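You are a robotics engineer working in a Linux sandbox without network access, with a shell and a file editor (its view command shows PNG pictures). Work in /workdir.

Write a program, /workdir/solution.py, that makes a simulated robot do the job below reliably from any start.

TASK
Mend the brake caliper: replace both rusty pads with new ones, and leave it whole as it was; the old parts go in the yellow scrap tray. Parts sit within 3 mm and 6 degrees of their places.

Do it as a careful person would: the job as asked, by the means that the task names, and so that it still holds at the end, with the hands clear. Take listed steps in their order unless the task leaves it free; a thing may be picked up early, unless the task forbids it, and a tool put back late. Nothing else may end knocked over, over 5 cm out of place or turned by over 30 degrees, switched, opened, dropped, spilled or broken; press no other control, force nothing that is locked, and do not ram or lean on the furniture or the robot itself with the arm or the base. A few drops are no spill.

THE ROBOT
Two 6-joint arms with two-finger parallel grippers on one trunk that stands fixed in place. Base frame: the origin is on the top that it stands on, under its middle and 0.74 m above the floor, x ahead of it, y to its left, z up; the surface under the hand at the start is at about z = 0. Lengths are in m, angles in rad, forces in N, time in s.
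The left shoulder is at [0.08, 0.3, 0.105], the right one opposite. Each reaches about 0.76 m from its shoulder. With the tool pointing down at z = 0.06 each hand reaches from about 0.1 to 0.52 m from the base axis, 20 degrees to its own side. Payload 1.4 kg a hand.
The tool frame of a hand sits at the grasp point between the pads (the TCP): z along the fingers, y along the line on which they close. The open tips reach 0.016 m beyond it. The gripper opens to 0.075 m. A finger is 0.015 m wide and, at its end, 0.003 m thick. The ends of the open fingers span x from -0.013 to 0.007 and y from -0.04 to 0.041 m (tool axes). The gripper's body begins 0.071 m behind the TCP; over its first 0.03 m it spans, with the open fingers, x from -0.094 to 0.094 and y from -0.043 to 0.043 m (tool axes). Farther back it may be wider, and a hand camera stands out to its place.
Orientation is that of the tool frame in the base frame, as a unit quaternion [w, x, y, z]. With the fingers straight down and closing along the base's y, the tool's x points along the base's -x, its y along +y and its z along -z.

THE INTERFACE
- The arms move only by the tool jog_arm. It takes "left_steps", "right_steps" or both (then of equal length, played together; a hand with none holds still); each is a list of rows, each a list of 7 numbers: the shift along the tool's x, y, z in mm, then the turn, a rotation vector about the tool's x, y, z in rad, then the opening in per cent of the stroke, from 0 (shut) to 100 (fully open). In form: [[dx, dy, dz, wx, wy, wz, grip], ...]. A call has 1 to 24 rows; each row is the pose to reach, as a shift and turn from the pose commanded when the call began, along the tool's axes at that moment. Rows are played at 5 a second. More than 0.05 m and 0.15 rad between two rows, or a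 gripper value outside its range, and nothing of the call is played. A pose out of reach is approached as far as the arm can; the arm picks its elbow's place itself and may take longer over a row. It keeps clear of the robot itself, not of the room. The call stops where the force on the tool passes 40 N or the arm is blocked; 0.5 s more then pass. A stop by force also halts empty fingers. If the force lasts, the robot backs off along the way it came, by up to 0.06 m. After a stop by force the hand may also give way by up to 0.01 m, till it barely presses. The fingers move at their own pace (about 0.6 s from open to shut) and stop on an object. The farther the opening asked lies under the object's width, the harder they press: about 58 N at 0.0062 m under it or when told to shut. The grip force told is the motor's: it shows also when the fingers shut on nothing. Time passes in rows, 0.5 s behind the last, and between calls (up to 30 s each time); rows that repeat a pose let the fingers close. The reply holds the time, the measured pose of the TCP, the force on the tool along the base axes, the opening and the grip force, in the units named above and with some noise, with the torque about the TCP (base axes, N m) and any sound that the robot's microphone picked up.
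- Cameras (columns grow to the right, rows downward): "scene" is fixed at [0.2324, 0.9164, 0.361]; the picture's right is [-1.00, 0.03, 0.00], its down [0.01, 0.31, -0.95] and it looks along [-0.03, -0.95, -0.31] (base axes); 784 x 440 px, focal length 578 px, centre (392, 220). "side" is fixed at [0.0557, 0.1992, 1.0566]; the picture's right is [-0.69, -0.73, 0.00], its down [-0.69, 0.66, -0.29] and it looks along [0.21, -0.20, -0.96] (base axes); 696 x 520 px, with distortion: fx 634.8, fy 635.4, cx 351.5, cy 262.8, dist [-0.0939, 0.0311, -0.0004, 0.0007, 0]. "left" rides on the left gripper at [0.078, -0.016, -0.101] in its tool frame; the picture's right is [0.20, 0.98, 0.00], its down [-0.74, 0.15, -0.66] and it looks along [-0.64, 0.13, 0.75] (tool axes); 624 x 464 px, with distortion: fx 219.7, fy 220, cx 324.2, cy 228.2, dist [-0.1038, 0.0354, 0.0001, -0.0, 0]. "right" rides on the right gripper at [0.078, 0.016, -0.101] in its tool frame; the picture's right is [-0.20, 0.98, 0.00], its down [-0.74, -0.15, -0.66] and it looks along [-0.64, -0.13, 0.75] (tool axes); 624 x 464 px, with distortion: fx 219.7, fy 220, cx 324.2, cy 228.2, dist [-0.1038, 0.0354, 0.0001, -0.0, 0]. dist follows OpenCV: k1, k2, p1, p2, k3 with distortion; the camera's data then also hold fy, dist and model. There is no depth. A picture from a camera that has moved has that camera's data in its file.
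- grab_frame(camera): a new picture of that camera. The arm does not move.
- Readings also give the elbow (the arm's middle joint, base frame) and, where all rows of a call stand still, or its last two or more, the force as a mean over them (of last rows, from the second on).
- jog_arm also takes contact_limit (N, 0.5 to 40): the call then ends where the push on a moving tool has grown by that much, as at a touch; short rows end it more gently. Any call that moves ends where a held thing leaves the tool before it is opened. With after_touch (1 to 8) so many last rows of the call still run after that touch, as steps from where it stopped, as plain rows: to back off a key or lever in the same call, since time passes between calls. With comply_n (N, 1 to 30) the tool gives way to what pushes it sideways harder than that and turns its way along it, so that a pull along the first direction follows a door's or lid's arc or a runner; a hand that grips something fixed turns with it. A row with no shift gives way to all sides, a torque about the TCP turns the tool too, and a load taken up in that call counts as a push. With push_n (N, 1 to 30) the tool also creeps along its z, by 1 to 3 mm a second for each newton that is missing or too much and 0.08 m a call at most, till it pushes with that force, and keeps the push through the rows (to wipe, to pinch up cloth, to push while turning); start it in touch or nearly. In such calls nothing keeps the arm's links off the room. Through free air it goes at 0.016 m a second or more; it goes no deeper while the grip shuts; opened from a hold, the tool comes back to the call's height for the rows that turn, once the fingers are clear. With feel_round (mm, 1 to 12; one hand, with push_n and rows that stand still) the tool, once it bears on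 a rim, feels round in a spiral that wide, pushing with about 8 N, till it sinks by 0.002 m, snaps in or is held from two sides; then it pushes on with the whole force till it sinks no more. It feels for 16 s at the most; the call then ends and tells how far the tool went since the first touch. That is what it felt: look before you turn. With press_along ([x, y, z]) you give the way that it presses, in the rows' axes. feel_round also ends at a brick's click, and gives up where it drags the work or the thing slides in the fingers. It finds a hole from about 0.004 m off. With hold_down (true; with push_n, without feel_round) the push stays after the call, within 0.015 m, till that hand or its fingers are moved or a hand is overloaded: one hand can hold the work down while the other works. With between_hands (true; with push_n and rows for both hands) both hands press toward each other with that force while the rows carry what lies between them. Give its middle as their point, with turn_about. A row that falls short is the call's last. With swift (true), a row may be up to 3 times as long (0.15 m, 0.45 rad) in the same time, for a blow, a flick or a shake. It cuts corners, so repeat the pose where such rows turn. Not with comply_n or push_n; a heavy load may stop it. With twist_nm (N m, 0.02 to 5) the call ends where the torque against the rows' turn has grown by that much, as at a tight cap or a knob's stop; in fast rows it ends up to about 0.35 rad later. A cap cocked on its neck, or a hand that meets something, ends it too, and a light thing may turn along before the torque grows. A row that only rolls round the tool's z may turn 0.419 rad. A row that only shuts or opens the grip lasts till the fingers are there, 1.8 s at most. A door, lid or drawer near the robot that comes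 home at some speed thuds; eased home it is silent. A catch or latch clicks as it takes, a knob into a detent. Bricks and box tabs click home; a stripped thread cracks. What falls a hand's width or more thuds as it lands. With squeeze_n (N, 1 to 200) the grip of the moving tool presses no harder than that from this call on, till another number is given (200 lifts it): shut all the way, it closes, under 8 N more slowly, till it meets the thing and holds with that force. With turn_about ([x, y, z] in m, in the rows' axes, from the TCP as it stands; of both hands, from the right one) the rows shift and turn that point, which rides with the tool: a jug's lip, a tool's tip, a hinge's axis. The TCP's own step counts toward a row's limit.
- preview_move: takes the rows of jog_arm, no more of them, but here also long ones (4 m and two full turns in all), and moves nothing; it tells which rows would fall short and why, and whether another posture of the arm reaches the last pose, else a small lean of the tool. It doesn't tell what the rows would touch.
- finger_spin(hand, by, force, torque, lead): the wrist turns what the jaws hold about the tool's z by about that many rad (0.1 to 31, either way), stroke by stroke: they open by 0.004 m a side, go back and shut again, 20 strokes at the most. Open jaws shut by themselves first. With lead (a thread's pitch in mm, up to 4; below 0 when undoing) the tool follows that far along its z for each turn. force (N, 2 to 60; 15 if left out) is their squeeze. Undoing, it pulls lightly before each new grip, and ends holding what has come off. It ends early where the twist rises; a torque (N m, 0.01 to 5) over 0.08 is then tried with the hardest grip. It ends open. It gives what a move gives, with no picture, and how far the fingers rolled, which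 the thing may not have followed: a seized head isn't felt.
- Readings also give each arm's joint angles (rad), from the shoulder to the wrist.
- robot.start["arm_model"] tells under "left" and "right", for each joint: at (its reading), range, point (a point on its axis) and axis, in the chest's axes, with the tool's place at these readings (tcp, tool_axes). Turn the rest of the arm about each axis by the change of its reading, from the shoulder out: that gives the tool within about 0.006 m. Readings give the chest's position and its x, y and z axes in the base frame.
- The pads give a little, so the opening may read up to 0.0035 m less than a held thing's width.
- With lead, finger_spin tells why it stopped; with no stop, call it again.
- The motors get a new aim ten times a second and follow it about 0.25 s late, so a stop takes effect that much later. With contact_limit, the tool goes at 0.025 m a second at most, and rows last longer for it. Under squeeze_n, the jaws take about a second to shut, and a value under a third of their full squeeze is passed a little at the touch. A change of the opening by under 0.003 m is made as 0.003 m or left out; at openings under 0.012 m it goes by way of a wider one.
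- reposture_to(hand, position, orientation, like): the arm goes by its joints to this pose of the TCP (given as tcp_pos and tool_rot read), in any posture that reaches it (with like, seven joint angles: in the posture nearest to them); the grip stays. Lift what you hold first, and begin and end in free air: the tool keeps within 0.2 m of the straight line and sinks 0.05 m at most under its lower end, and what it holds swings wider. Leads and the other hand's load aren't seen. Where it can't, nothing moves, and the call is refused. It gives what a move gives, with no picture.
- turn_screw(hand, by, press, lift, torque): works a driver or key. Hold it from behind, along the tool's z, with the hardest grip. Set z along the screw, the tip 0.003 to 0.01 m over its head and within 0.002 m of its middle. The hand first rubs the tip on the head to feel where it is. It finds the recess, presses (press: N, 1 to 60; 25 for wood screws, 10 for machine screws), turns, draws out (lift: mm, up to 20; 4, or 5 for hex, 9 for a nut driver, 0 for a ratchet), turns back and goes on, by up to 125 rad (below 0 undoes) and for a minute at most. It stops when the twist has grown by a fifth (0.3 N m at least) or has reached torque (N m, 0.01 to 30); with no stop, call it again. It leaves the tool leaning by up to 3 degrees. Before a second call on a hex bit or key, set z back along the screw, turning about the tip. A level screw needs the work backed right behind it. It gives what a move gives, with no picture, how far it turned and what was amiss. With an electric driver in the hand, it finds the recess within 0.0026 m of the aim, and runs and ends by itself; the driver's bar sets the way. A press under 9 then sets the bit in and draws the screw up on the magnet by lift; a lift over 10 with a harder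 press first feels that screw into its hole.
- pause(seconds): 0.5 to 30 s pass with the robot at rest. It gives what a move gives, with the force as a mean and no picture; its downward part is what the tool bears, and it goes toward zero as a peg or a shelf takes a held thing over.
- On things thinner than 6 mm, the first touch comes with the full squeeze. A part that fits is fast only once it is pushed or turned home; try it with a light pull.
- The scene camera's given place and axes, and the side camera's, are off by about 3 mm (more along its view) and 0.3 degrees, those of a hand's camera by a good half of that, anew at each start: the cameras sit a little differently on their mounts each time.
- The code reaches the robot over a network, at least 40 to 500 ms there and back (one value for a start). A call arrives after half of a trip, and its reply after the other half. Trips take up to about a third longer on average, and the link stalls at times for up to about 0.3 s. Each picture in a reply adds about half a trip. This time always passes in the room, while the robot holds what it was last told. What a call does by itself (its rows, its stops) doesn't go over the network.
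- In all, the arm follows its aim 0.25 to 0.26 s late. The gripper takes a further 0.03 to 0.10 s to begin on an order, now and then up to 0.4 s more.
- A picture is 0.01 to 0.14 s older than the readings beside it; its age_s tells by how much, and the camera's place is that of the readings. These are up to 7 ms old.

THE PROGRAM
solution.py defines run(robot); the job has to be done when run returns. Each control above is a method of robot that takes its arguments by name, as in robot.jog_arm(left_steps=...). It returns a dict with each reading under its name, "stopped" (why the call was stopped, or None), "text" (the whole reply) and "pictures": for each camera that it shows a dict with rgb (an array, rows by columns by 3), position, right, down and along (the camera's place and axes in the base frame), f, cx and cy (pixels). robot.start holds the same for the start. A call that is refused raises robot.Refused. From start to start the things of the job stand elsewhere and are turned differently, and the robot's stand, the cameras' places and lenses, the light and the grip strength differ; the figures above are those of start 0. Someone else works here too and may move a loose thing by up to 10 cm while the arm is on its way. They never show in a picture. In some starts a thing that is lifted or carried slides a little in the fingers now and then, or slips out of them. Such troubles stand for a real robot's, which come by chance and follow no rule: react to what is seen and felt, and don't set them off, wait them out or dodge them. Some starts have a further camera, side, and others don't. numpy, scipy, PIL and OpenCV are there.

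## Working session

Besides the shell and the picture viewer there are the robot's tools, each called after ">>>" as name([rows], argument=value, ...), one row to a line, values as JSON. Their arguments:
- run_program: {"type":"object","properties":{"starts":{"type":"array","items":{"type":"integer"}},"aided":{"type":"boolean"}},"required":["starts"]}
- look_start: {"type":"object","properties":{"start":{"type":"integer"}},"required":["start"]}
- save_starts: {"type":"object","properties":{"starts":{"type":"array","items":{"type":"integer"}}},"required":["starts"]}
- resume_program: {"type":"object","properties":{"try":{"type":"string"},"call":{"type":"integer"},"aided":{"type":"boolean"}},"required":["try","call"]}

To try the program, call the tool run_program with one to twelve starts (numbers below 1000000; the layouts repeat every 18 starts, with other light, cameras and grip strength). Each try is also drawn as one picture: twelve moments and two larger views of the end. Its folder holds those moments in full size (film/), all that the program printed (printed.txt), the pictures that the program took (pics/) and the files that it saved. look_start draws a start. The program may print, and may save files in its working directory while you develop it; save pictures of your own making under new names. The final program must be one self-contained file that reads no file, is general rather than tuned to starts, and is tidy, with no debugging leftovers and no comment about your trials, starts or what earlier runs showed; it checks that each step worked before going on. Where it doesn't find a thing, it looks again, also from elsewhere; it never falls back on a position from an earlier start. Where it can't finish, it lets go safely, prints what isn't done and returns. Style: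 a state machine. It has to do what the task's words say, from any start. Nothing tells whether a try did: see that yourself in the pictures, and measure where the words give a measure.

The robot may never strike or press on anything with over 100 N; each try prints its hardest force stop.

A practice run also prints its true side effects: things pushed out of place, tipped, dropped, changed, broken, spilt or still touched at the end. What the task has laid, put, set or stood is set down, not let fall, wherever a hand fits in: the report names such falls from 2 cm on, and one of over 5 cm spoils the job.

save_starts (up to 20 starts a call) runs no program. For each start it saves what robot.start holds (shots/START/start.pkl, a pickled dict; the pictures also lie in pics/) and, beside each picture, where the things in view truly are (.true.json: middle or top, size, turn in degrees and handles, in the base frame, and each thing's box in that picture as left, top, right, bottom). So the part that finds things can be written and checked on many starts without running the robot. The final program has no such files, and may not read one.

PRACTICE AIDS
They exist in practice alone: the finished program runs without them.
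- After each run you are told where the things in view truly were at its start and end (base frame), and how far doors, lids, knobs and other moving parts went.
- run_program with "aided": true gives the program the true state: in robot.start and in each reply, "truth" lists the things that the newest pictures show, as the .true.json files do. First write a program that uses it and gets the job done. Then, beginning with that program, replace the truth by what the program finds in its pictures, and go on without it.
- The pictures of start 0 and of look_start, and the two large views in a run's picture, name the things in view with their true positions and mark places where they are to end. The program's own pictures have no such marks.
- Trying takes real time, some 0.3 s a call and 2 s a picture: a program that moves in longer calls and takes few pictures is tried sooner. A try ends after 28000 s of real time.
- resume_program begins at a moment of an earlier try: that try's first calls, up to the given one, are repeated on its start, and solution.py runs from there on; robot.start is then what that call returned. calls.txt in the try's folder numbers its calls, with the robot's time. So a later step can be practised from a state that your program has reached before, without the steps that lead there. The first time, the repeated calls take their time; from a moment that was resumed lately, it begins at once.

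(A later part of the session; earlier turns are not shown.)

```bash
cd /workdir; cat src/a_geometry* src/b_shapes* src/c_vision*
```

```text
"""Replace both rusty pads of the brake caliper with the new ones.

The left hand draws and pries the pins back until they hang in the near lugs, sets the
spring aside and lays the old pads in the tray. The right hand stands each new pad on
the table so that the left one can take it the right way round and lower it into the
caliper. Then the spring goes back and the pins are pressed home.

Every thing is found by fitting its shape to the pictures of the hand cameras; the same
fits tell how far each arm truly is from its readings. Lengths are in millimetres.
"""
import itertools
import re
from collections import namedtuple

import cv2
import numpy as np
from scipy.spatial import ConvexHull
from scipy.spatial.transform import Rotation

# ----------------------------------------------------------------------------- poses


def rotation(vector):
    return cv2.Rodrigues(np.asarray(vector, float))[0]


def turn_of(matrix):
    return Rotation.from_matrix(matrix[:3, :3]).as_rotvec()


def nearest_rotation(columns):
    u, _, vt = np.linalg.svd(np.array(columns, float).T)
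    return u @ vt


def pose(axes=np.eye(3), place=(0, 0, 0)):
    result = np.eye(4)
    result[:3, :3], result[:3, 3] = axes, place
    return result


def at(x=0., y=0., z=0., yaw=0., pitch=0., roll=0.):
    """The pose with this place and these angles in degrees."""
    return pose(Rotation.from_euler('ZYX', [yaw, pitch, roll], degrees=True).as_matrix(), (x, y, z))


def inverse(frame):
    return pose(frame[:3, :3].T, -frame[:3, :3].T @ frame[:3, 3])


def apply(frame, points):
    return np.asarray(points, float) @ frame[:3, :3].T + frame[:3, 3]


def offset(frame, origin):
    """Shift and rotation vector that lead from origin to frame."""
    return np.r_[frame[:3, 3] - origin[:3, 3], turn_of(frame @ inverse(origin))]


def nudged(frame, change):
    """The frame shifted, and turned about its own origin, by an offset."""
    return pose(rotation(change[3:]) @ frame[:3, :3], frame[:3, 3] + change[:3])


def levers(frame, point):
    """How a shift along and a turn about a frame's axes move a point that rides with it."""
    axes = np.kron(np.eye(2), frame[:3, :3])
    axes[:3] += np.cross(axes[3:].T, point - frame[:3, 3]).T
    return axes


def in_radians(values):
    """Three lengths and three angles, the angles given in degrees."""
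    return np.r_[values[:3], np.radians(values[3:])]


def distance(frame, other):
    return np.linalg.norm(frame[:3, 3] - other[:3, 3])


def angle(frame, other):
    return np.degrees(np.linalg.norm(offset(frame, other)[3:]))


def close_to(frame, other, scale=1):
    return distance(frame, other) < 12 * scale and angle(frame, other) < 4 * scale


def yaw_of(frame):
    return np.degrees(np.arctan2(frame[1, 0], frame[0, 0]))


def tool_at(point, heading, tilt, touch=(0, 0, 0)):
    """Tool pose with its point `touch` at `point`: fingers down, then tilted towards `heading`."""
    return at(*point, yaw=heading, pitch=180 - tilt) @ at(*-np.array(touch, float))


def raised(tool, length):
    """The tool moved up, as steeply as its fingers can slide past what is between them."""
    up = np.array([0, 0, 1]) - tool[2, 1] * tool[:3, 1]
    return at(*length * up / np.linalg.norm(up)) @ tool


# ---------------------------------------------------------------------------- shapes

# Edges that border on the last two materials, the hand and steel that mirrors its surroundings, are not used.
RED, BLUE, YELLOW, RUST, STEEL, DARK, TABLE, LINING, WORN, HAND, MIRROR = range(11)
# For each material in this order: its redness, yellowness and log brightness, and their spreads.
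COLOUR, SPREAD = np.array([
    [(.55, .05, -.5), (.17, .08, .6)], [(-.17, -.21, -.5), (.12, .08, .6)], [(.06, .45, -.3), (.07, .13, .6)],
    [(.24, .22, -.65), (.06, .08, .5)], [(0, .01, -.25), (.035, .04, .4)], [(0, .02, -1.3), (.04, .05, .6)],
    [(.10, .12, -.45), (.045, .05, .35)], [(.03, .06, -.7), (.04, .05, .6)], [(.12, .16, -1.6), (.08, .11, .4)],
    [(0, .02, -1.3), (.04, .05, .6)], [(0, .01, -.25), (.035, .04, .4)]], np.float32).swapaxes(0, 1)
SIGNS = (-1, 1)
AXES = {'x': [0, 1, 2], 'y': [1, 0, 2], 'z': [1, 2, 0]}


def block(x, y, z, chamfer=0.):
    """Corners of a box that spans these three ranges."""
    ranges = np.sort(np.array([x, y, z], float))
    return np.array([ranges[range(3), ends] + chamfer * (1 - 2 * np.array(ends)) * (np.arange(3) != keep)
                     for ends in itertools.product((0, 1), repeat=3) for keep in range(3 if chamfer else 1)])


def prism(axis, span, outline):
    return np.array([[h, u, v] for h in span for u, v in outline], float)[:, AXES[axis]]


def lathe(axis, centre, profile, sides, phase=0.):
    turns = phase + np.arange(sides) * 2 * np.pi / sides
    return np.vstack([prism(axis, [h], centre + r * np.c_[np.cos(turns), np.sin(turns)]) for h, r in profile])


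def placed(parts, frame):
    return [(apply(frame, corners), material) for corners, material in parts]


def caliper_parts():
    """Origin on the table under the middle; the pins run along x and are drawn towards -x."""
    parts = [(block((-75, 75), (-100, 100), (0, 8), 1.5), BLUE),
             (lathe('z', (31.9, -54), [(76, 4.6), (94.1, 4.6)], 10), DARK),
             (prism('x', (-5, 5), [(s * y, z) for s in SIGNS for y, z in ((35, 8), (35, 60), (12, 66))]), STEEL)]
    for s in SIGNS:
        parts += [(block((s * 22.2, s * 42), (-66, 66), (8, 76), 4), RED),
                  (block((-23, 23), (s * 35, s * 68), (30, 78), 4), RED),
                  (lathe('x', (0, 48), [(s * 39, 25), (s * 51.5, 25), (s * 56, 20.5)], 24), RED),
                  (lathe('x', (s * 53.1, 57.2), [(-40, 6.8), (-48.7, 6.8)], 6), DARK)]
        for t in SIGNS:
            lug = [(t * 24 + u * y, z) for u in SIGNS for y, z in ((8, 70), (8, 91.8), (7.3, 93.6), (5.5, 94.3))]
            parts += [(prism('x', (s * 22.3, s * 42), lug), RED),
                      (lathe('z', (s * 65.2, t * 90.3), [(8, 6.9), (10.3, 6.9)], 12), STEEL),
                      (lathe('z', (s * 65.2, t * 90.3), [(8, 5.8), (14.1, 5.8)], 6), STEEL)]
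    return parts


def pad_parts(paint, lining):
    """Origin at the foot of the back plate, the lining towards +x."""
    plate = [(s * y, z) for s in SIGNS for y, z in ((32, 0), (34, 2), (34, 62))]
    parts = [(prism('x', (0, 5), plate), paint)]
    for s in SIGNS:
        ear = [(s * y, z) for y, z in ((8, 61), (8, 62), (10, 66), (29.7, 66), (34, 61.8), (34, 61))]
        parts += [(prism('x', (0, 5), ear), paint), (block((3, 15), (s * 1.9, s * 30), (0, 42)), lining),
                  (lathe('x', (s * 24, 57.5), [(-.1, 3.7), (5.1, 3.7)], 8), DARK)]
    return parts


def pin_parts():
    """Origin at the end of the head, the shaft along +x."""
    return [(lathe('x', (0, 0), [(0, 6.2), (1, 7.2), (15.5, 7.2), (16.5, 6.2)], 6, np.pi / 6), YELLOW),
            (lathe('x', (0, 0), [(16.5, 6.1), (17.7, 6.1)], 12), STEEL),
            (lathe('x', (0, 0), [(16.5, 2.1), (99, 2.1), (103, 1)], 12), STEEL)]


def spring_parts():
    """Origin under the middle, level with the feet of the wings; the bar runs along x."""
    wing = [(0, 12.5), (8.1, 12.5), (18, 1.5), (32.1, 1.5), (36.1, 5.2)]
    return [(block((-24.9, 24.9), (-7, 7), (12, 13)), STEEL)] + [
        (prism('x', (-9.9, 9.9), [(s * y, z - below) for y, z in stretch for below in (0, 1)]), material)
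        for s in SIGNS for *stretch, material in zip(wing, wing[1:], (STEEL, STEEL, STEEL, MIRROR))]


def holder_parts():
    parts = [(block((-70, 70), (-45, 45), (0, 10), 1.5), DARK)]
    for slot, s in itertools.product((-35, 35), SIGNS):
        parts += [(block((slot + s * 8.1, slot + s * 13), (-39.3, 39.3), (3, 25)), DARK),
                  (block((slot - 9, slot + 9), (s * 35.7, s * 39.3), (3, 25)), DARK)]
    return parts


def tray_parts():
    parts = [(block((-77, 77), (-97, 97), (0, 4)), YELLOW)]
    for s in SIGNS:
        parts += [(block((s * 77, s * 80), (-97, 97), (0, 28)), YELLOW),
                  (block((-77, 77), (s * 97, s * 100), (0, 28)), YELLOW)]
    return parts


def finger_parts(side, material):
    """One finger of the shut gripper, in the tool frame."""
    sections = [[(x, side * y, z) for x, outer in ((5.2, thick), (web, thin)) for y in (inner, outer)]
                for z, web, inner, thick, thin in ((16, -5.9, .4, 3.7, 3.7), (-3.8, -21.9, .3, 6, 3.6),
                                                   (-50, -65, 3.6, 23.4, 8), (-71, -94, 3.6, 23.4, 8))]
    return [(np.array(near + far), m) for near, far, m in zip(sections, sections[1:], (material, material, HAND))]


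class Body:
    """A rigid shape of convex parts, with points along its edges for fitting it to pictures."""

    def __init__(self, parts, pitch=2.):
        self.parts = parts
        self.corners = np.vstack([corners for corners, _ in parts])
        self.materials = np.array([material for _, material in parts])
        self.middle = (self.corners.min(0) + self.corners.max(0)) / 2
        self.radius = np.linalg.norm(self.corners - self.middle, axis=1).max()
        planes, first, samples = [], [], []
        for corners, _ in parts:
            hull = ConvexHull(corners)
            normals = hull.equations[:, :3]
            first.append(len(planes))
            planes += list(np.unique(hull.equations.round(4), axis=0))
            for face, (triangle, neighbours) in enumerate(zip(hull.simplices, hull.neighbors)):
                for opposite, other in enumerate(neighbours):
                    if other > face and normals[face] @ normals[other] < .9995:
                        a, b = corners[np.delete(triangle, opposite)]
                        length = np.linalg.norm(b - a)
                        count = int(length / pitch + .5)
                        samples += [(a + (b - a) * (k + .5) / count, (b - a) / length, normals[face], normals[other])
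                                    for k in range(count)]
        self.planes, self.first = np.array(planes, np.float32), np.array(first)
        self.points, self.directions, self.normals_a, self.normals_b = np.array(samples).transpose(1, 0, 2)

    def skin(self, count):
        """Points strewn evenly over the outside, with their normals and materials."""
        hulls = [(corners, ConvexHull(corners), material) for corners, material in self.parts]
        triangles = np.vstack([corners[hull.simplices] for corners, hull, _ in hulls])
        faces = np.vstack([np.c_[hull.equations[:, :3], np.full(hull.nsimplex, m)] for _, hull, m in hulls])
        areas = np.linalg.norm(np.cross(*(triangles[:, 1:] - triangles[:, :1]).swapaxes(0, 1)), axis=1).cumsum()
        picks = np.searchsorted(areas, (np.arange(count) + .5) / count * areas[-1])
        weights = np.random.default_rng(0).dirichlet(np.ones(3), count)
        points, normals = np.einsum('nk,nkj->nj', weights, triangles[picks]), faces[picks, :3]
        heights = self.planes[:, :3] @ (points + .05 * normals).T + self.planes[:, 3:]
        outside = (np.maximum.reduceat(heights, self.first) > 0).all(0)
        return points[outside], normals[outside], faces[picks, 3][outside].astype(int)

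    def cast(self, frame, rays):
        """Depth, material and face number where the camera's rays meet the body standing at frame."""
        depth, material, face = np.full(len(rays), np.inf), np.full(len(rays), -1), np.full(len(rays), -1)
        centre = apply(frame, self.middle)
        near = np.flatnonzero(centre @ centre - (rays @ centre) ** 2 / (rays ** 2).sum(1) < self.radius ** 2)
        if len(near):
            eye = inverse(frame)[:3, 3].astype(np.float32)
            slope = self.planes[:, :3] @ (rays[near] @ frame[:3, :3]).T.astype(np.float32)
            slope[slope == 0] = 1e-9
            crossing = -(self.planes[:, :3] @ eye + self.planes[:, 3])[:, None] / slope
            inward = np.where(slope < 0, crossing, -np.inf)
            enter = np.maximum.reduceat(inward, self.first)
            leave = np.minimum.reduceat(np.where(slope > 0, crossing, np.inf), self.first)
            enter[(enter > leave) | (enter <= 0)] = np.inf
            nearest = enter.min(0)
            hit = np.isfinite(nearest)
            depth[near] = nearest
            material[near] = np.where(hit, self.materials[enter.argmin(0)], -1)
            face[near] = np.where(hit, (inward == nearest).argmax(0), -1)
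        return depth, material, face


CALIPER, HOLDER, TRAY = Body(caliper_parts(), 3), Body(holder_parts(), 3), Body(tray_parts(), 4)
OLD_PAD, NEW_PAD = Body(pad_parts(RUST, WORN)), Body(pad_parts(BLUE, LINING))
PIN, SPRING = Body(pin_parts(), 1.5), Body(spring_parts(), 1.5)
FINGERS = {side: Body(finger_parts(side, HAND), 20) for side in SIGNS}
PALM = Body([(block((-94, 30), (-60, 60), (-130, -74)), HAND)], 20)
# Balls that outline the hand and one finger, in the tool frame: x, y, z, radius.
PALM_BALLS = np.array([(85, 0, -108, 26), (45, 0, -118, 18), (-44, 0, -120, 36), (-44, 0, -170, 55)]
                      + [(x, y, -92, 22) for x in (-75, -40, -5) for y in (-25, 25)], float)
FINGER_BALLS = np.array([(3, 2, 14, 2), (-4, 2, 14, 2), (3, 2, 5, 3), (-11, 2, 5, 3), (1, 3, -5, 4), (-19, 2, -5, 4),
                         (-1, 5, -20, 7), (-16, 4, -20, 7), (-31, 3, -20, 6), (-4, 9, -42, 11), (-27, 7, -42, 11),
                         (-49, 4, -42, 9), (-5, 12, -62, 13), (-75, 4, -64, 10)], float)
MOTOR_RADIUS = 48

# Where the parts belong, in the frame of the caliper or the holder.
PAD_SEATS = {-1: at(-21.5, 0, 30), 1: at(21.5, 0, 30, yaw=180)}
PIN_SEATS = {side: at(-59.7, side * 24, 87.5) for side in SIGNS}
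SPRING_SEAT = at(z=81)
HOLDER_SEATS = {side: at(side * 35 - 7.5, 0, 10) for side in SIGNS}


# ---------------------------------------------------------------------------- vision
# Poses are in the camera's frame here; a scene is a list of (body, pose).

Fit = namedtuple('Fit', 'pose quality count information')
OWN_FACES = 10000
WOOD = (.085, .12)    # redness and yellowness of the table in an untinted picture


class View:
    """A picture with its lens and the colour features of its pixels, less the camera's tint."""

    def __init__(self, picture, tint=(0, 0)):
        self.image = picture['rgb'].astype(np.float32) / 255
        self.size = np.array(self.image.shape[1::-1])
        self.lens = np.array([[picture['f'], 0, picture['cx'] - .5],
                              [0, picture.get('fy', picture['f']), picture['cy'] - .5], [0, 0, 1]])
        self.distortion = np.array(picture.get('dist', np.zeros(5)), float)
        soft = cv2.GaussianBlur(self.image, (0, 0), .6) + .03
        r, g, b = cv2.split(soft)
        self.features = np.dstack([(r - g) / (r + g), (g - b) / (g + b), np.log(soft.max(2))]) - np.float32([*tint, 0])
        like = np.dstack([np.exp(-.5 * (((self.features - colour) / spread) ** 2).sum(2)) / spread.prod() ** .5
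                          for colour, spread in zip(COLOUR, SPREAD)])
        self.classes = like / (like.max(2, keepdims=True) + .05)

    def tint(self):
        """The tint that is left in the picture, going by the table's wood."""
        wood = self.features[(np.abs(self.features - COLOUR[TABLE]) < 2.5 * SPREAD[TABLE]).all(2)]
        return np.clip(np.median(wood, 0)[:2] - WOOD, -.05, .05) if len(wood) > self.size.prod() / 5 else 0

    def project(self, points):
        x = points[..., :2] / np.maximum(points[..., 2:], 1)
        r2 = np.minimum((x ** 2).sum(-1, keepdims=True), 6)
        k1, k2, p1, p2, k3 = self.distortion
        x = (x * (1 + r2 * (k1 + r2 * (k2 + r2 * k3)))
             + 2 * x[..., :1] * x[..., 1:] * [p1, p2] + (r2 + 2 * x ** 2) * [p2, p1])
        return x * self.lens.diagonal()[:2] + self.lens[:2, 2]

    def rays(self, pixels):
        x = cv2.undistortPointsIter(np.asarray(pixels, float).reshape(-1, 1, 2), self.lens, self.distortion,
                                    None, None, (cv2.TERM_CRITERIA_COUNT, 20, 0)).reshape(-1, 2)
        return np.c_[x, np.ones(len(x))]

    def shows(self, pixels, margin=3):
        return ((pixels > margin) & (pixels < self.size - 1 - margin)).all(-1)

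    def likeness(self, points, materials):
        """How well the picture shows these materials at the points (any leading axes), from 0 to 1."""
        pixels = self.project(points)
        column, row = np.moveaxis(np.clip(pixels + .5, 0, self.size - 1).astype(int), -1, 0)
        weights = np.bincount(materials)[materials] ** -.5
        return np.where(self.shows(pixels, 0), self.classes[row, column, materials], .3) @ weights / weights.sum()


def cast(scene, rays):
    """Depth, material and face number of what each ray meets first."""
    depth, material, face = np.full(len(rays), np.inf), np.full(len(rays), TABLE), np.full(len(rays), -1)
    for number, (body, frame) in enumerate(scene):
        d, m, f = body.cast(frame, rays)
        nearer = d < depth
        depth[nearer], material[nearer], face[nearer] = d[nearer], m[nearer], f[nearer] + OWN_FACES * number
    return depth, material, face


def visible_edges(view, body, frame, others):
    """The body's edge points in sight, their pixels and normals, and the materials on either side."""
    scene = [(body, frame)] + others
    points, sight = apply(frame, body.points), body.points - inverse(frame)[:3, 3]
    front_a, front_b = (body.normals_a * sight).sum(1) < 0, (body.normals_b * sight).sum(1) < 0
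    sharp = (body.normals_a * body.normals_b).sum(1) < .88
    pixels = view.project(points)
    keep = np.flatnonzero(((front_a != front_b) | (front_a & sharp)) & view.shows(pixels) & (points[:, 2] > 20))
    keep = keep[cast(scene, points[keep] / points[keep, 2:])[0] > points[keep, 2] - .4]
    if len(keep) < 10:
        return None
    pixels = pixels[keep]
    tangents = view.project(points[keep] + .1 * body.directions[keep] @ frame[:3, :3].T) - pixels
    normals = tangents[:, ::-1] * [1, -1] / (np.linalg.norm(tangents, axis=1, keepdims=True) + 1e-12)
    _, material, face = cast(scene, view.rays(np.vstack([pixels - 1.5 * normals, pixels + 1.5 * normals])))
    material, face = material.reshape(2, -1).T, face.reshape(2, -1).T
    real = (face[:, 0] != face[:, 1]) & (material < HAND).all(1)
    return (body.points[keep][real], pixels[real], normals[real], material[real]) if real.sum() >= 10 else None


def find_steps(view, pixels, normals, materials, reach):
    """Per edge point: the way along its normal to the step in colour, its strength, and if two materials meet."""
    ways = np.arange(-reach - 1, reach + 1.01, .5)
    lines = pixels[:, None] + ways[:, None] * normals[:, None]
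    grids = [(lines + side * normals[:, None, ::-1] * [1, -1]).astype(np.float32) for side in (-1, 0, 1)]
    features, colours = (sum(cv2.remap(image, grid, None, cv2.INTER_LINEAR, borderMode=cv2.BORDER_REPLICATE)
                             for grid in grids) / 3 for image in (view.features, view.image))
    ways = ways[2:-2]
    size = np.linalg.norm(colours[:, 3:-1] - colours[:, 1:-3], axis=2)
    scale = np.array([1, 1, .25])
    wanted = (COLOUR[materials[:, 1]] - COLOUR[materials[:, 0]]) * scale
    contrast = np.linalg.norm(wanted, axis=1, keepdims=True)
    agreement = np.einsum('nkc,nc->nk', (features[:, 4:] - features[:, :-4]) * scale, wanted / (contrast + 1e-9))
    distinct = contrast > .15
    score = np.where(distinct, np.sqrt(np.maximum(agreement, 0) * size), size / 2)
    rows = np.arange(len(pixels))
    best = (score * np.exp(-.5 * (ways / (.9 * reach)) ** 2)).argmax(1)
    for climb in (True, True, False):
        best = np.clip(best, 1, len(ways) - 2)
        before, peak, after = around = np.stack([size[rows, best + k] for k in (-1, 0, 1)])
        if climb:
            best += around.argmax(0) - 1
    way = ways[best] + .25 * np.clip((after - before) / np.maximum(2 * peak - before - after, 1e-6), -1, 1)
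    strength = np.clip((score[rows, best] - .015) / .06, 0, 1) * (peak >= np.maximum(before, after))
    return way, strength, distinct[:, 0]


def centred_offset(body, frame, origin):
    """The offset between two poses of a body, taken at its middle."""
    return offset(frame @ at(*body.middle), origin @ at(*body.middle))


def fit(view, body, frame, others, expected, covariance, reaches=(8, 5, 3, 2, 2)):
    """Move a body from frame until its edges lie on the picture's, held near `expected` by the covariance."""
    prior = np.linalg.inv(covariance)
    for reach in reaches:
        edges = visible_edges(view, body, frame, others)
        if edges is None:
            return Fit(frame, 0., 0, np.zeros((6, 6)))
        local, pixels, normals, materials = edges
        way, strength, distinct = find_steps(view, pixels, normals, materials, reach)
        strength = strength * np.where(distinct, 1, .5 if reach <= 3 else 0)
        goals = pixels + way[:, None] * normals
        for step in range(4):
            points, centre = apply(frame, local), apply(frame, body.middle)
            pixels = view.project(points)
            misses = ((goals - pixels) * normals).sum(1)
            slopes = np.stack([((view.project(points + .01 * axis) - pixels) * normals).sum(1) / .01
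                               for axis in np.eye(3)], 1)
            slopes = np.hstack([slopes, np.cross(points - centre, slopes)])
            tolerance = max(.5, .4 * reach / (1 + step))
            weighted = slopes.T * strength / (1 + (misses / tolerance) ** 2) ** 2 / (4 * tolerance) ** 2
            information = weighted @ slopes
            change = np.linalg.solve(information + prior,
                                     weighted @ misses - prior @ centred_offset(body, frame, expected))
            frame = nudged(frame @ at(*body.middle), change) @ at(*-body.middle)
    matched = (np.abs(misses) < 1) & (strength > .2)
    return Fit(frame, matched[distinct].sum() / max(distinct.sum(), 10), matched.sum(), information)


def sharpness(view, body, frame, others, trials):
    """How sharply the picture steps at the body's edges in poses near frame; edges that tell them apart count most."""
    edges = visible_edges(view, body, frame, others)
    if edges is None:
        return np.zeros(len(trials))
    local, pixels, normals, _ = edges
    moved = view.project(local @ trials[:, :3, :3].swapaxes(1, 2) + trials[:, None, :3, 3])
    weights = ((moved - pixels) * normals).sum(2).std(0).clip(max=4) ** 2
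    before, after = (cv2.remap(view.image, np.float32(moved + s * normals), None, cv2.INTER_LINEAR) for s in SIGNS)
    steps = np.linalg.norm(after - before, axis=2)
    return steps / (steps + .1) @ weights / weights.sum()


def template(view, body, frame, others, rim=True, samples=500):
    """Points and materials of the body's surface in sight, and of a rim of its background."""
    corners = view.project(apply(frame, body.corners))
    border = .12 * np.ptp(corners, axis=0)
    low, high = np.maximum(corners.min(0) - border, 0), np.minimum(corners.max(0) + border, view.size - 1)
    if (high - low).min() < 4:
        return None
    pitch = max(1., np.sqrt((high - low).prod() / samples))
    columns, rows = np.meshgrid(np.arange(low[0], high[0], pitch), np.arange(low[1], high[1], pitch))
    rays = view.rays(np.c_[columns.ravel(), rows.ravel()])
    depth, material, face = cast([(body, frame)] + others, rays)
    own = (face >= 0) & (face < OWN_FACES)
    if own.sum() < 15:
        return None
    grown = cv2.dilate(own.reshape(rows.shape).astype(np.uint8), np.ones((5, 5))).ravel() > 0
    around = grown & (face < 0) & rim
    depth[around] = np.median(depth[own])
    keep = own | around
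    return rays[keep] * depth[keep, None], material[keep]


def search(view, body, guesses, shifts, others, rim=True):
    """Each guess with the shift that matches the picture's colours best, as (likeness, pose), best first."""
    found = []
    for guess in guesses:
        pattern = template(view, body, guess, others, rim)
        if pattern is not None:
            scores = view.likeness(pattern[0] + shifts[:, None], pattern[1])
            found.append((scores.max(), at(*shifts[scores.argmax()]) @ guess))
    return sorted(found, key=lambda entry: -entry[0])


class Fall:
    """Finds a part that has fallen and may rest any way round, on the table or on other things.

    Its poses are in the base frame. Each counts by how much better it explains the picture than the known scene does.
    """

    def __init__(self, view, camera, body, others):
        self.view, self.camera, self.body = view, camera, body
        self.points, self.normals, self.materials = body.skin(600)
        self.random = np.random.default_rng(0)
        columns, rows = np.meshgrid(*(np.arange(.5, size, 2) for size in view.size))
        self.depth, behind = (cv2.resize(layer.reshape(rows.shape).astype(np.float32), tuple(view.size), None, 0, 0, 0)
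                              for layer in cast(others, view.rays(np.dstack([columns, rows])))[:2])
        known = np.take_along_axis(view.classes, behind.astype(int)[..., None], 2)
        self.gain = (view.classes - known) / (view.classes + known + .2)
        above = inverse(at(z=9000, roll=180)) @ camera
        x, y = np.mgrid[0:600:2, -500:500:2]
        supports = [(other, above @ frame) for other, frame in others if HAND not in other.materials]
        drops = cast(supports, np.dstack([x, -y, 0 * x + 9000]).reshape(-1, 3) / 9000)[0]
        self.relief = cv2.erode(9000 - drops.clip(max=9000).reshape(x.shape), np.ones((3, 3)))

    def ground(self, points):
        """Height of the known things under these points, less their outermost 2 mm."""
        cells = np.clip((points[..., :2] + (1, 501)) / 2, 0, np.array(self.relief.shape) - 1).astype(int)
        return self.relief[cells[..., 0], cells[..., 1]]

    def in_line(self, spot):
        """The places on the way from a spot on the table to the camera where the part would find support."""
        start = np.array([*spot, self.body.middle[2]])
        sight = self.camera[:3, 3] - start
        line = start + np.arange(5 - start[2], 130 - start[2], 4)[:, None] * sight / sight[2]
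        return line[line[:, 2] < self.ground(line[:, None] + grid(12, 4)).max(1) + self.body.middle[2] + 8, :2]

    def drop(self, frames):
        """Lower the part from these poses until it touches; returns how much of the picture each explains."""
        points = self.points @ frames[:, :3, :3].swapaxes(1, 2) + frames[:, None, :3, 3]
        frames[:, 2, 3] += (self.ground(points) - points[..., 2]).max(1)
        seen = (inverse(self.camera) @ frames).swapaxes(1, 2)
        points = self.points @ seen[:, :3, :3] + seen[:, 3:, :3]
        size = -((self.normals @ seen[:, :3, :3]) * points).sum(2) / (points ** 2).sum(2) ** 1.5
        pixels = self.view.project(points)
        column, row = np.moveaxis(np.clip(pixels + .5, 0, self.view.size - 1).astype(int), -1, 0)
        shown = self.view.shows(pixels, 0) & (size > 0) & (points[..., 2] < self.depth[row, column] + 4)
        return (size * shown * self.gain[row, column, self.materials]).sum(1)

    def shaken(self, frames, shift, turn):
        """The poses, each moved at random about the part's middle."""
        frames = frames @ at(*self.body.middle)
        turns, shifts = self.random.normal(size=(2, len(frames), 3))
        frames[:, :3, :3] = Rotation.from_rotvec(turns * np.radians(turn)).as_matrix() @ frames[:, :3, :3]
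        frames[:, :3, 3] += shifts * shift
        return frames @ at(*-self.body.middle)

    def poses(self, places, rests):
        """Distinct poses near these places where a fair share of the part's skin shows, best first."""
        frames = self.random.choice([at(yaw=yaw) @ rest for yaw in range(0, 360, 10) for rest in rests], 2500)
        frames[:, :2, 3] += self.random.choice(places, len(frames))
        frames = np.vstack([self.shaken(frames, self.body.radius / 5, turn) for turn in (10, 35)])
        frames = frames[np.argsort(-self.drop(frames))[:64]]
        for scale in np.geomspace(1, .15, 10):
            trials = np.stack([frames] + [self.shaken(frames, 5 * scale, 9 * scale) for _ in range(15)], 1)
            scores = self.drop(trials.reshape(-1, 4, 4)).reshape(len(frames), -1)
            frames = trials[np.arange(len(frames)), scores.argmax(1)]
        found = []
        for score, frame in sorted(zip(scores.max(1), frames), key=lambda entry: -entry[0]):
            share = score * distance(frame, self.camera) ** 2 / len(self.points)
            if share > .06 and all(angle(frame, other) > 25 or distance(frame, other) > 25 for other in found):
                found.append(frame)
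        return found


def grid(span, pitch):
    """Level shifts within a square."""
    steps = np.arange(-(span // pitch), span // pitch + 1) * pitch
    return np.array([[x, y, 0.] for x in steps for y in steps])
```

```bash
cd /workdir; cat src/d_arm*
```

```text
# ------------------------------------------------------------------------------ arms

STROKE = 75.
CRUISE, CARRY = 135, 175    # heights of the tool on its way when it is empty and when it carries something
OVERHEAD = 116              # and the least height of any part of the hand
JOINT_STIFFNESS = np.array([130, 130, 130, 12.5, 12.5, 12.5]) * 1000  # N mm per rad


class Trouble(Exception):
    """A step did not work."""


def short_row(reply):
    """The last of the rows that the robot's reply names as out of reach, or 0."""
    return max(map(int, re.findall(r'(\d+) \(row ', reply['text'])), default=0)


class Belief:
    """Kalman filter over all that is estimated. Each subject has six numbers and a method to correct them."""

    def __init__(self):
        self.slots, self.covariance = {}, np.zeros((0, 0))

    def loosen(self, subject, keep, spreads):
        """Keep this share of what is known about a subject, and add fresh doubt."""
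        if subject not in self.slots:
            self.slots[subject] = slice(len(self.covariance), len(self.covariance) + 6)
            self.covariance = np.pad(self.covariance, (0, 6))
        slot = self.slots[subject]
        self.covariance[slot] *= np.reshape(keep, (-1, 1))
        self.covariance[:, slot] *= keep
        self.covariance[slot, slot] += np.diag(spreads ** 2)

    def predict(self, dependence):
        """Covariance of a pose that depends on these subjects, and the gain that traces a change back to them."""
        slopes = np.zeros((6, len(self.covariance)))
        for subject, matrix in dependence.items():
            slopes[:, self.slots[subject]] = matrix
        covariance = slopes @ self.covariance @ slopes.T
        return covariance, np.linalg.solve(covariance, slopes @ self.covariance).T

    def correct(self, change):
        for subject, slot in self.slots.items():
            subject.correct(change[slot])

    def sharpen(self, covariance, gain, information):
        self.covariance -= gain @ (covariance - np.linalg.inv(np.linalg.inv(covariance) + information)) @ gain.T
        self.covariance = (self.covariance + self.covariance.T) / 2


class JointOffsets:
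    """By how much the joints truly stand off their readings."""

    def __init__(self, belief, degrees):
        self.angles, self.spreads = np.zeros(6), np.radians(degrees)
        belief.loosen(self, 0, self.spreads)

    def correct(self, change):
        self.angles += change


class Arm:
    """One arm. Its goals and its `pose` are true poses: the joint offsets are allowed for."""

    def __init__(self, robot, side, belief):
        self.robot, self.side, self.belief = robot, side, belief
        model, chest = robot.start['arm_model'][side], np.array(robot.start['chest position'])
        self.used = np.flatnonzero(np.linalg.norm(model['axis'], axis=1) > .5)
        self.rest, self.limits = np.array(model['at'])[self.used], np.array(model['range'])[self.used]
        self.pivots = (np.array(model['point'])[self.used] + chest) * 1000
        self.axes = np.array([model['axis'][k] / np.linalg.norm(model['axis'][k]) for k in self.used])
        self.rest_tool = pose(nearest_rotation(model['tool_axes']), (np.array(model['tcp']) + chest) * 1000)
        self.wrist = apply(inverse(self.rest_tool), self.pivots[5]
                           + self.axes[5] * (self.axes[5] @ (self.pivots[4] - self.pivots[5])))
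        self.sign = sign = 1 if side == 'left' else -1
        self.mount = pose(nearest_rotation([[.2025 * sign, .9793, 0], [-.7388, .1525 * sign, -.6564],
                                            [-.6428, .1332 * sign, .7544]]), (77.7, -16 * sign, -101.4))
        self.away = tool_at((200, 490 * sign, 170), 55 * sign, 20)
        self.lasting, self.play = JointOffsets(belief, [1.5, 1.5, 1.5, 2, 2, 3.5]), JointOffsets(belief, [.3] * 6)
        self.read(robot.start)
        self.command, self.opening, self.trim = self.reading, self.width, np.zeros(6)
        self.joints_at_look, self.tint = self.joints, np.zeros(2)
        self.load = None    # the opening at which it has gripped something

    def read(self, reply):
        w, x, y, z = reply[self.side + '_tool_rot']
        self.reading = pose(Rotation.from_quat([x, y, z, w]).as_matrix(),
                            np.array(reply[self.side + '_tcp_pos']) * 1000)
        self.joints = np.array(reply[self.side + '_joint angles'])[self.used]
        self.width = reply[self.side + '_grip_width'] * 1000
        self.heard = str(reply.get('heard') or '')
        self.reply = reply  #D

    @property
    def offsets(self):
        return self.lasting.angles + self.play.angles

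    @property
    def pose(self):
        return self.chain(self.joints + self.offsets)[0] @ inverse(self.chain(self.joints)[0]) @ self.reading

    @property
    def camera(self):
        return self.pose @ self.mount

    def chain(self, joints):
        """The tool's pose, and each joint's pivot and axis."""
        frame, pivots, axes = np.eye(4), [], []
        for pivot, axis, change in zip(self.pivots, self.axes, joints - self.rest):
            pivots.append(apply(frame, pivot))
            axes.append(frame[:3, :3] @ axis)
            turned = rotation(axis * change)
            frame = frame @ pose(turned, pivot - turned @ pivot)
        return frame @ self.rest_tool, np.array(pivots), np.array(axes)

    def jacobian(self, joints, point):
        _, pivots, axes = self.chain(joints)
        return np.vstack([np.cross(axes, point - pivots).T, axes.T])

    def posture(self, tools):
        """Joint angles, but for a constant, that bring the tool to one or many poses, or as near as it gets."""
        def in_plane(points):
            return np.hypot(*(points - self.pivots[0]).T[:2]) - 1j * points.T[2]

        wrist = tools[..., :3, :3] @ self.wrist + tools[..., :3, 3]
        yaw = np.arctan2(*(wrist - self.pivots[0]).T[1::-1])
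        x, y, z = (tools[..., 0, :3] + 1j * tools[..., 1, :3]).T * np.exp(-1j * yaw)
        pitch = np.arctan2(-tools[..., 2, 2], z.real)
        shoulder, elbow, knuckle = in_plane(self.pivots[1:4])
        upper, fore = abs(elbow - shoulder), abs(knuckle - elbow)
        rest_wrist = in_plane(apply(self.rest_tool, self.wrist))
        rest_pitch = np.angle(in_plane(self.pivots[5]) - rest_wrist)
        span = in_plane(wrist) - (rest_wrist - knuckle) * np.exp(1j * (pitch - rest_pitch)) - shoulder
        cosine = (abs(span) ** 2 - upper ** 2 - fore ** 2) / (2 * upper * fore)
        bend = np.arccos(cosine.clip(-1, .97))
        lift = np.angle(span) - np.arctan2(fore * np.sin(bend), upper + fore * np.cos(bend))
        return np.stack([-self.sign * yaw, lift, bend, pitch - lift - bend,
                         self.sign * np.arcsin(z.imag), -self.sign * np.arctan2(x.imag, y.imag)], -1)

    def solve(self, tools):
        """True joint angles for one or many tool poses."""
        return self.rest + self.posture(tools) - self.posture(self.rest_tool)

    def margin(self, tools):
        """Degrees left at these poses to the nearest joint limit, or to a nearly straight elbow."""
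        joints = self.solve(tools) - self.offsets
        gaps = np.minimum(joints - self.limits[:, 0], self.limits[:, 1] - joints).min(-1)
        return np.degrees(np.minimum(gaps, joints[..., 2] - .8))

    def wrist_motors(self, tools):
        """Middles of the two motors above the hand, which do not roll with the tool."""
        wrist = tools[:, :3, :3] @ self.wrist + tools[:, :3, 3]
        across = np.cross((0, 0, 1), wrist - self.pivots[0])
        outward = np.cross(tools[:, :3, 2], across)
        ways = np.stack([outward, np.cross(outward, across)], 1)
        return wrist[:, None] + 68 * ways / np.linalg.norm(ways, axis=2, keepdims=True)

    def give(self, direction):
        """Millimetres that the tool gives way for each newton along this direction."""
        arms = direction @ self.jacobian(self.joints, self.reading[:3, 3])[:3]
        return (arms ** 2 / JOINT_STIFFNESS).sum()

    def aim(self, goal, force=(0, 0, 0), leeway=.005):
        """The pose to command so that the tool comes to rest at the goal while it presses with this force.

        Where a joint is at its limit, the tool leans but keeps its place.
        """
        low, high = (self.limits + (leeway, -leeway)).T + self.offsets
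        asked = goal
        for _ in range(5):
            joints = self.solve(asked).clip(low, high)
            asked = at(*(goal - self.chain(joints)[0])[:3, 3]) @ asked
        wind_up = np.asarray(force) @ self.jacobian(joints, goal[:3, 3])[:3] / JOINT_STIFFNESS
        return self.chain((joints + wind_up).clip(low, high) - self.offsets)[0]

    def rows(self, targets):
        """The rows for these poses; their turns run on past half a turn without a jump."""
        rows, turn = [], np.zeros(3)
        for step in inverse(self.command) @ np.array(targets):
            short = turn_of(step)
            long = short * (1 - 2 * np.pi / max(np.linalg.norm(short), 1e-9))
            turn = short if np.linalg.norm(short - turn) <= np.linalg.norm(long - turn) else long
            rows.append([*step[:3, 3].tolist(), *turn.tolist(), float(np.clip(self.opening / STROKE * 100, 0, 100))])
        return {self.side + '_steps': rows}

    def send(self, targets, step=30., turn=.12, **options):
        """Command these poses one after the other, along straight lines, as far as the arm can follow."""
        path, last = [], self.command
        for target in targets:
            way = offset(target, last)
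            count = int(max(np.linalg.norm(way[:3]) / step, np.linalg.norm(way[3:]) / turn)) + 1
            path += [nudged(last, way * k / count) for k in range(1, count)] + [target]
            last = target
        for stretch in (path[first:first + 22] for first in range(0, len(path), 22)):
            lead = inverse(self.reading) @ self.command
            reply = self.robot.jog_arm(**self.rows(stretch), **options)
            self.read(reply)
            short = short_row(reply) == len(stretch) or short_row(reply) and not close_to(self.reading, stretch[-1])
            self.command = self.reading if reply['stopped'] else self.reading @ lead if short else stretch[-1]
            if self.load and (self.width < .8 * self.load - 1 or 'left the tool' in str(reply['stopped'])):
                self.load, self.opening = None, self.load + 14
                raise Trouble(f'something slipped out of the {self.side} hand')
            if reply['stopped']:
                raise Trouble(f'the {self.side} hand was stopped: {reply["stopped"]}')
            if short:
                break

    def glide(self, *goals, force=(0, 0, 0)):
        """Go slowly and straight through goals nearby."""
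        self.send([nudged(self.aim(goal, force), self.trim) for goal in goals], 12., .06)

    def settle(self, goal, within=.5, tries=3):
        """In free air, work off what the soft joints fall short of the goal."""
        for _ in range(tries):
            miss = offset(goal, self.pose)
            if np.abs(miss[:3]).max() < within and np.abs(miss[3:]).max() < .01 * within + .002:
                break
            wanted = offset(self.command, self.aim(goal)) + .7 * miss
            self.trim = np.clip(wanted, [-8] * 3 + [-.04] * 3, [8] * 3 + [.04] * 3)
            self.glide(goal)

    def route(self, goal, height):
        """Commands that lead up to a height, or higher if the hand hangs low, across, and down to the goal."""
        def aloft(tool):
            hang = max((balls[:, 3] - balls[:, :3] @ tool[2, :3]).max() for balls in (PALM_BALLS, FINGER_BALLS))
            return at(z=max(height, OVERHEAD + hang, tool[2, 3]) - tool[2, 3]) @ tool

        start, end = aloft(self.pose), aloft(goal)
        first, last = self.solve(start), self.solve(end)
        count = int(max(distance(start, end) / 28, np.abs(last - first).max() / .1)) + 1
        across = [pose(self.chain(first + (last - first) * k)[0][:3, :3], (start + (end - start) * k)[:3, 3])
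                  for k in np.linspace(0, 1, count + 1)]
        down = [at(z=z) @ goal for z in np.linspace(distance(end, goal), 0, int(distance(end, goal) / 30) + 2)[1:]]
        return [self.aim(frame, leeway=.05) for frame in across] + [self.aim(frame) for frame in down]

    def reaches(self, goal, height):
        """Whether a goal is within reach, and the robot's own body leaves the way to it free."""
        if self.margin(goal) < -2:
            return False
        route = self.route(goal, height)
        reply = self.robot.preview_move(**self.rows(route[:-6:len(route) // 18 + 1] + route[-6:]))
        log('preview', self.side, goal[:3, 3].round(), len(route), reply['text'][:150]) if 'fall short' in reply['text'] else 0  #D
        return short_row(reply) <= 1

    def travel(self, goal, height=CRUISE):
        self.trim = np.zeros(6)
        for scale in (1, 3):
            route = self.route(goal, height)
            self.send(route, 32., .14)
            if close_to(self.reading, route[-1], scale):
                return
            log('RESYNC', self.side, offset(self.reading, route[-1]))  #D
            self.command = self.reading
        raise Trouble(f'the {self.side} hand does not get where it is to go')

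    def set_opening(self, opening, **options):
        self.opening = opening
        self.send([self.command] * 3, **options)

    def look(self):
        """A new picture. The joints' play is the less certain the farther they have turned since the last one."""
        keep = .9 * np.exp(-np.abs(self.joints - self.joints_at_look) / .15)
        self.play.angles *= keep
        self.belief.loosen(self.play, keep, np.sqrt(1 - keep ** 2) * self.play.spreads)
        self.joints_at_look = self.joints
        return View(self.robot.grab_frame(camera=self.side)['pictures'][self.side], self.tint)

    def own_parts(self):
        """The hand as its own camera sees it."""
        tool = inverse(self.mount)
        return [(FINGERS[side], tool @ at(y=side * self.width / 2)) for side in SIGNS] + [(PALM, tool)]

    def calibrate(self, view):
        """Find the camera's tint, and where it sits on the hand from the outline of the open fingers."""
        self.tint += view.tint()
        jaws = Body(sum((placed(finger_parts(side, DARK), at(y=side * self.width / 2)) for side in SIGNS), []), 1.5)
        tool = inverse(self.mount)
        covariance = np.diag(in_radians((4, 4, 4, .1, .1, .1)) ** 2)
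        result = fit(view, jaws, tool, [(PALM, tool)], tool, covariance, (8, 6, 4, 3, 2, 2, 2))
        log('calibrate', self.side, result.quality, offset(inverse(result.pose), self.mount)[:3])  #D
        if result.quality > .4:
            self.mount = inverse(result.pose)
        return result.quality > .4
```

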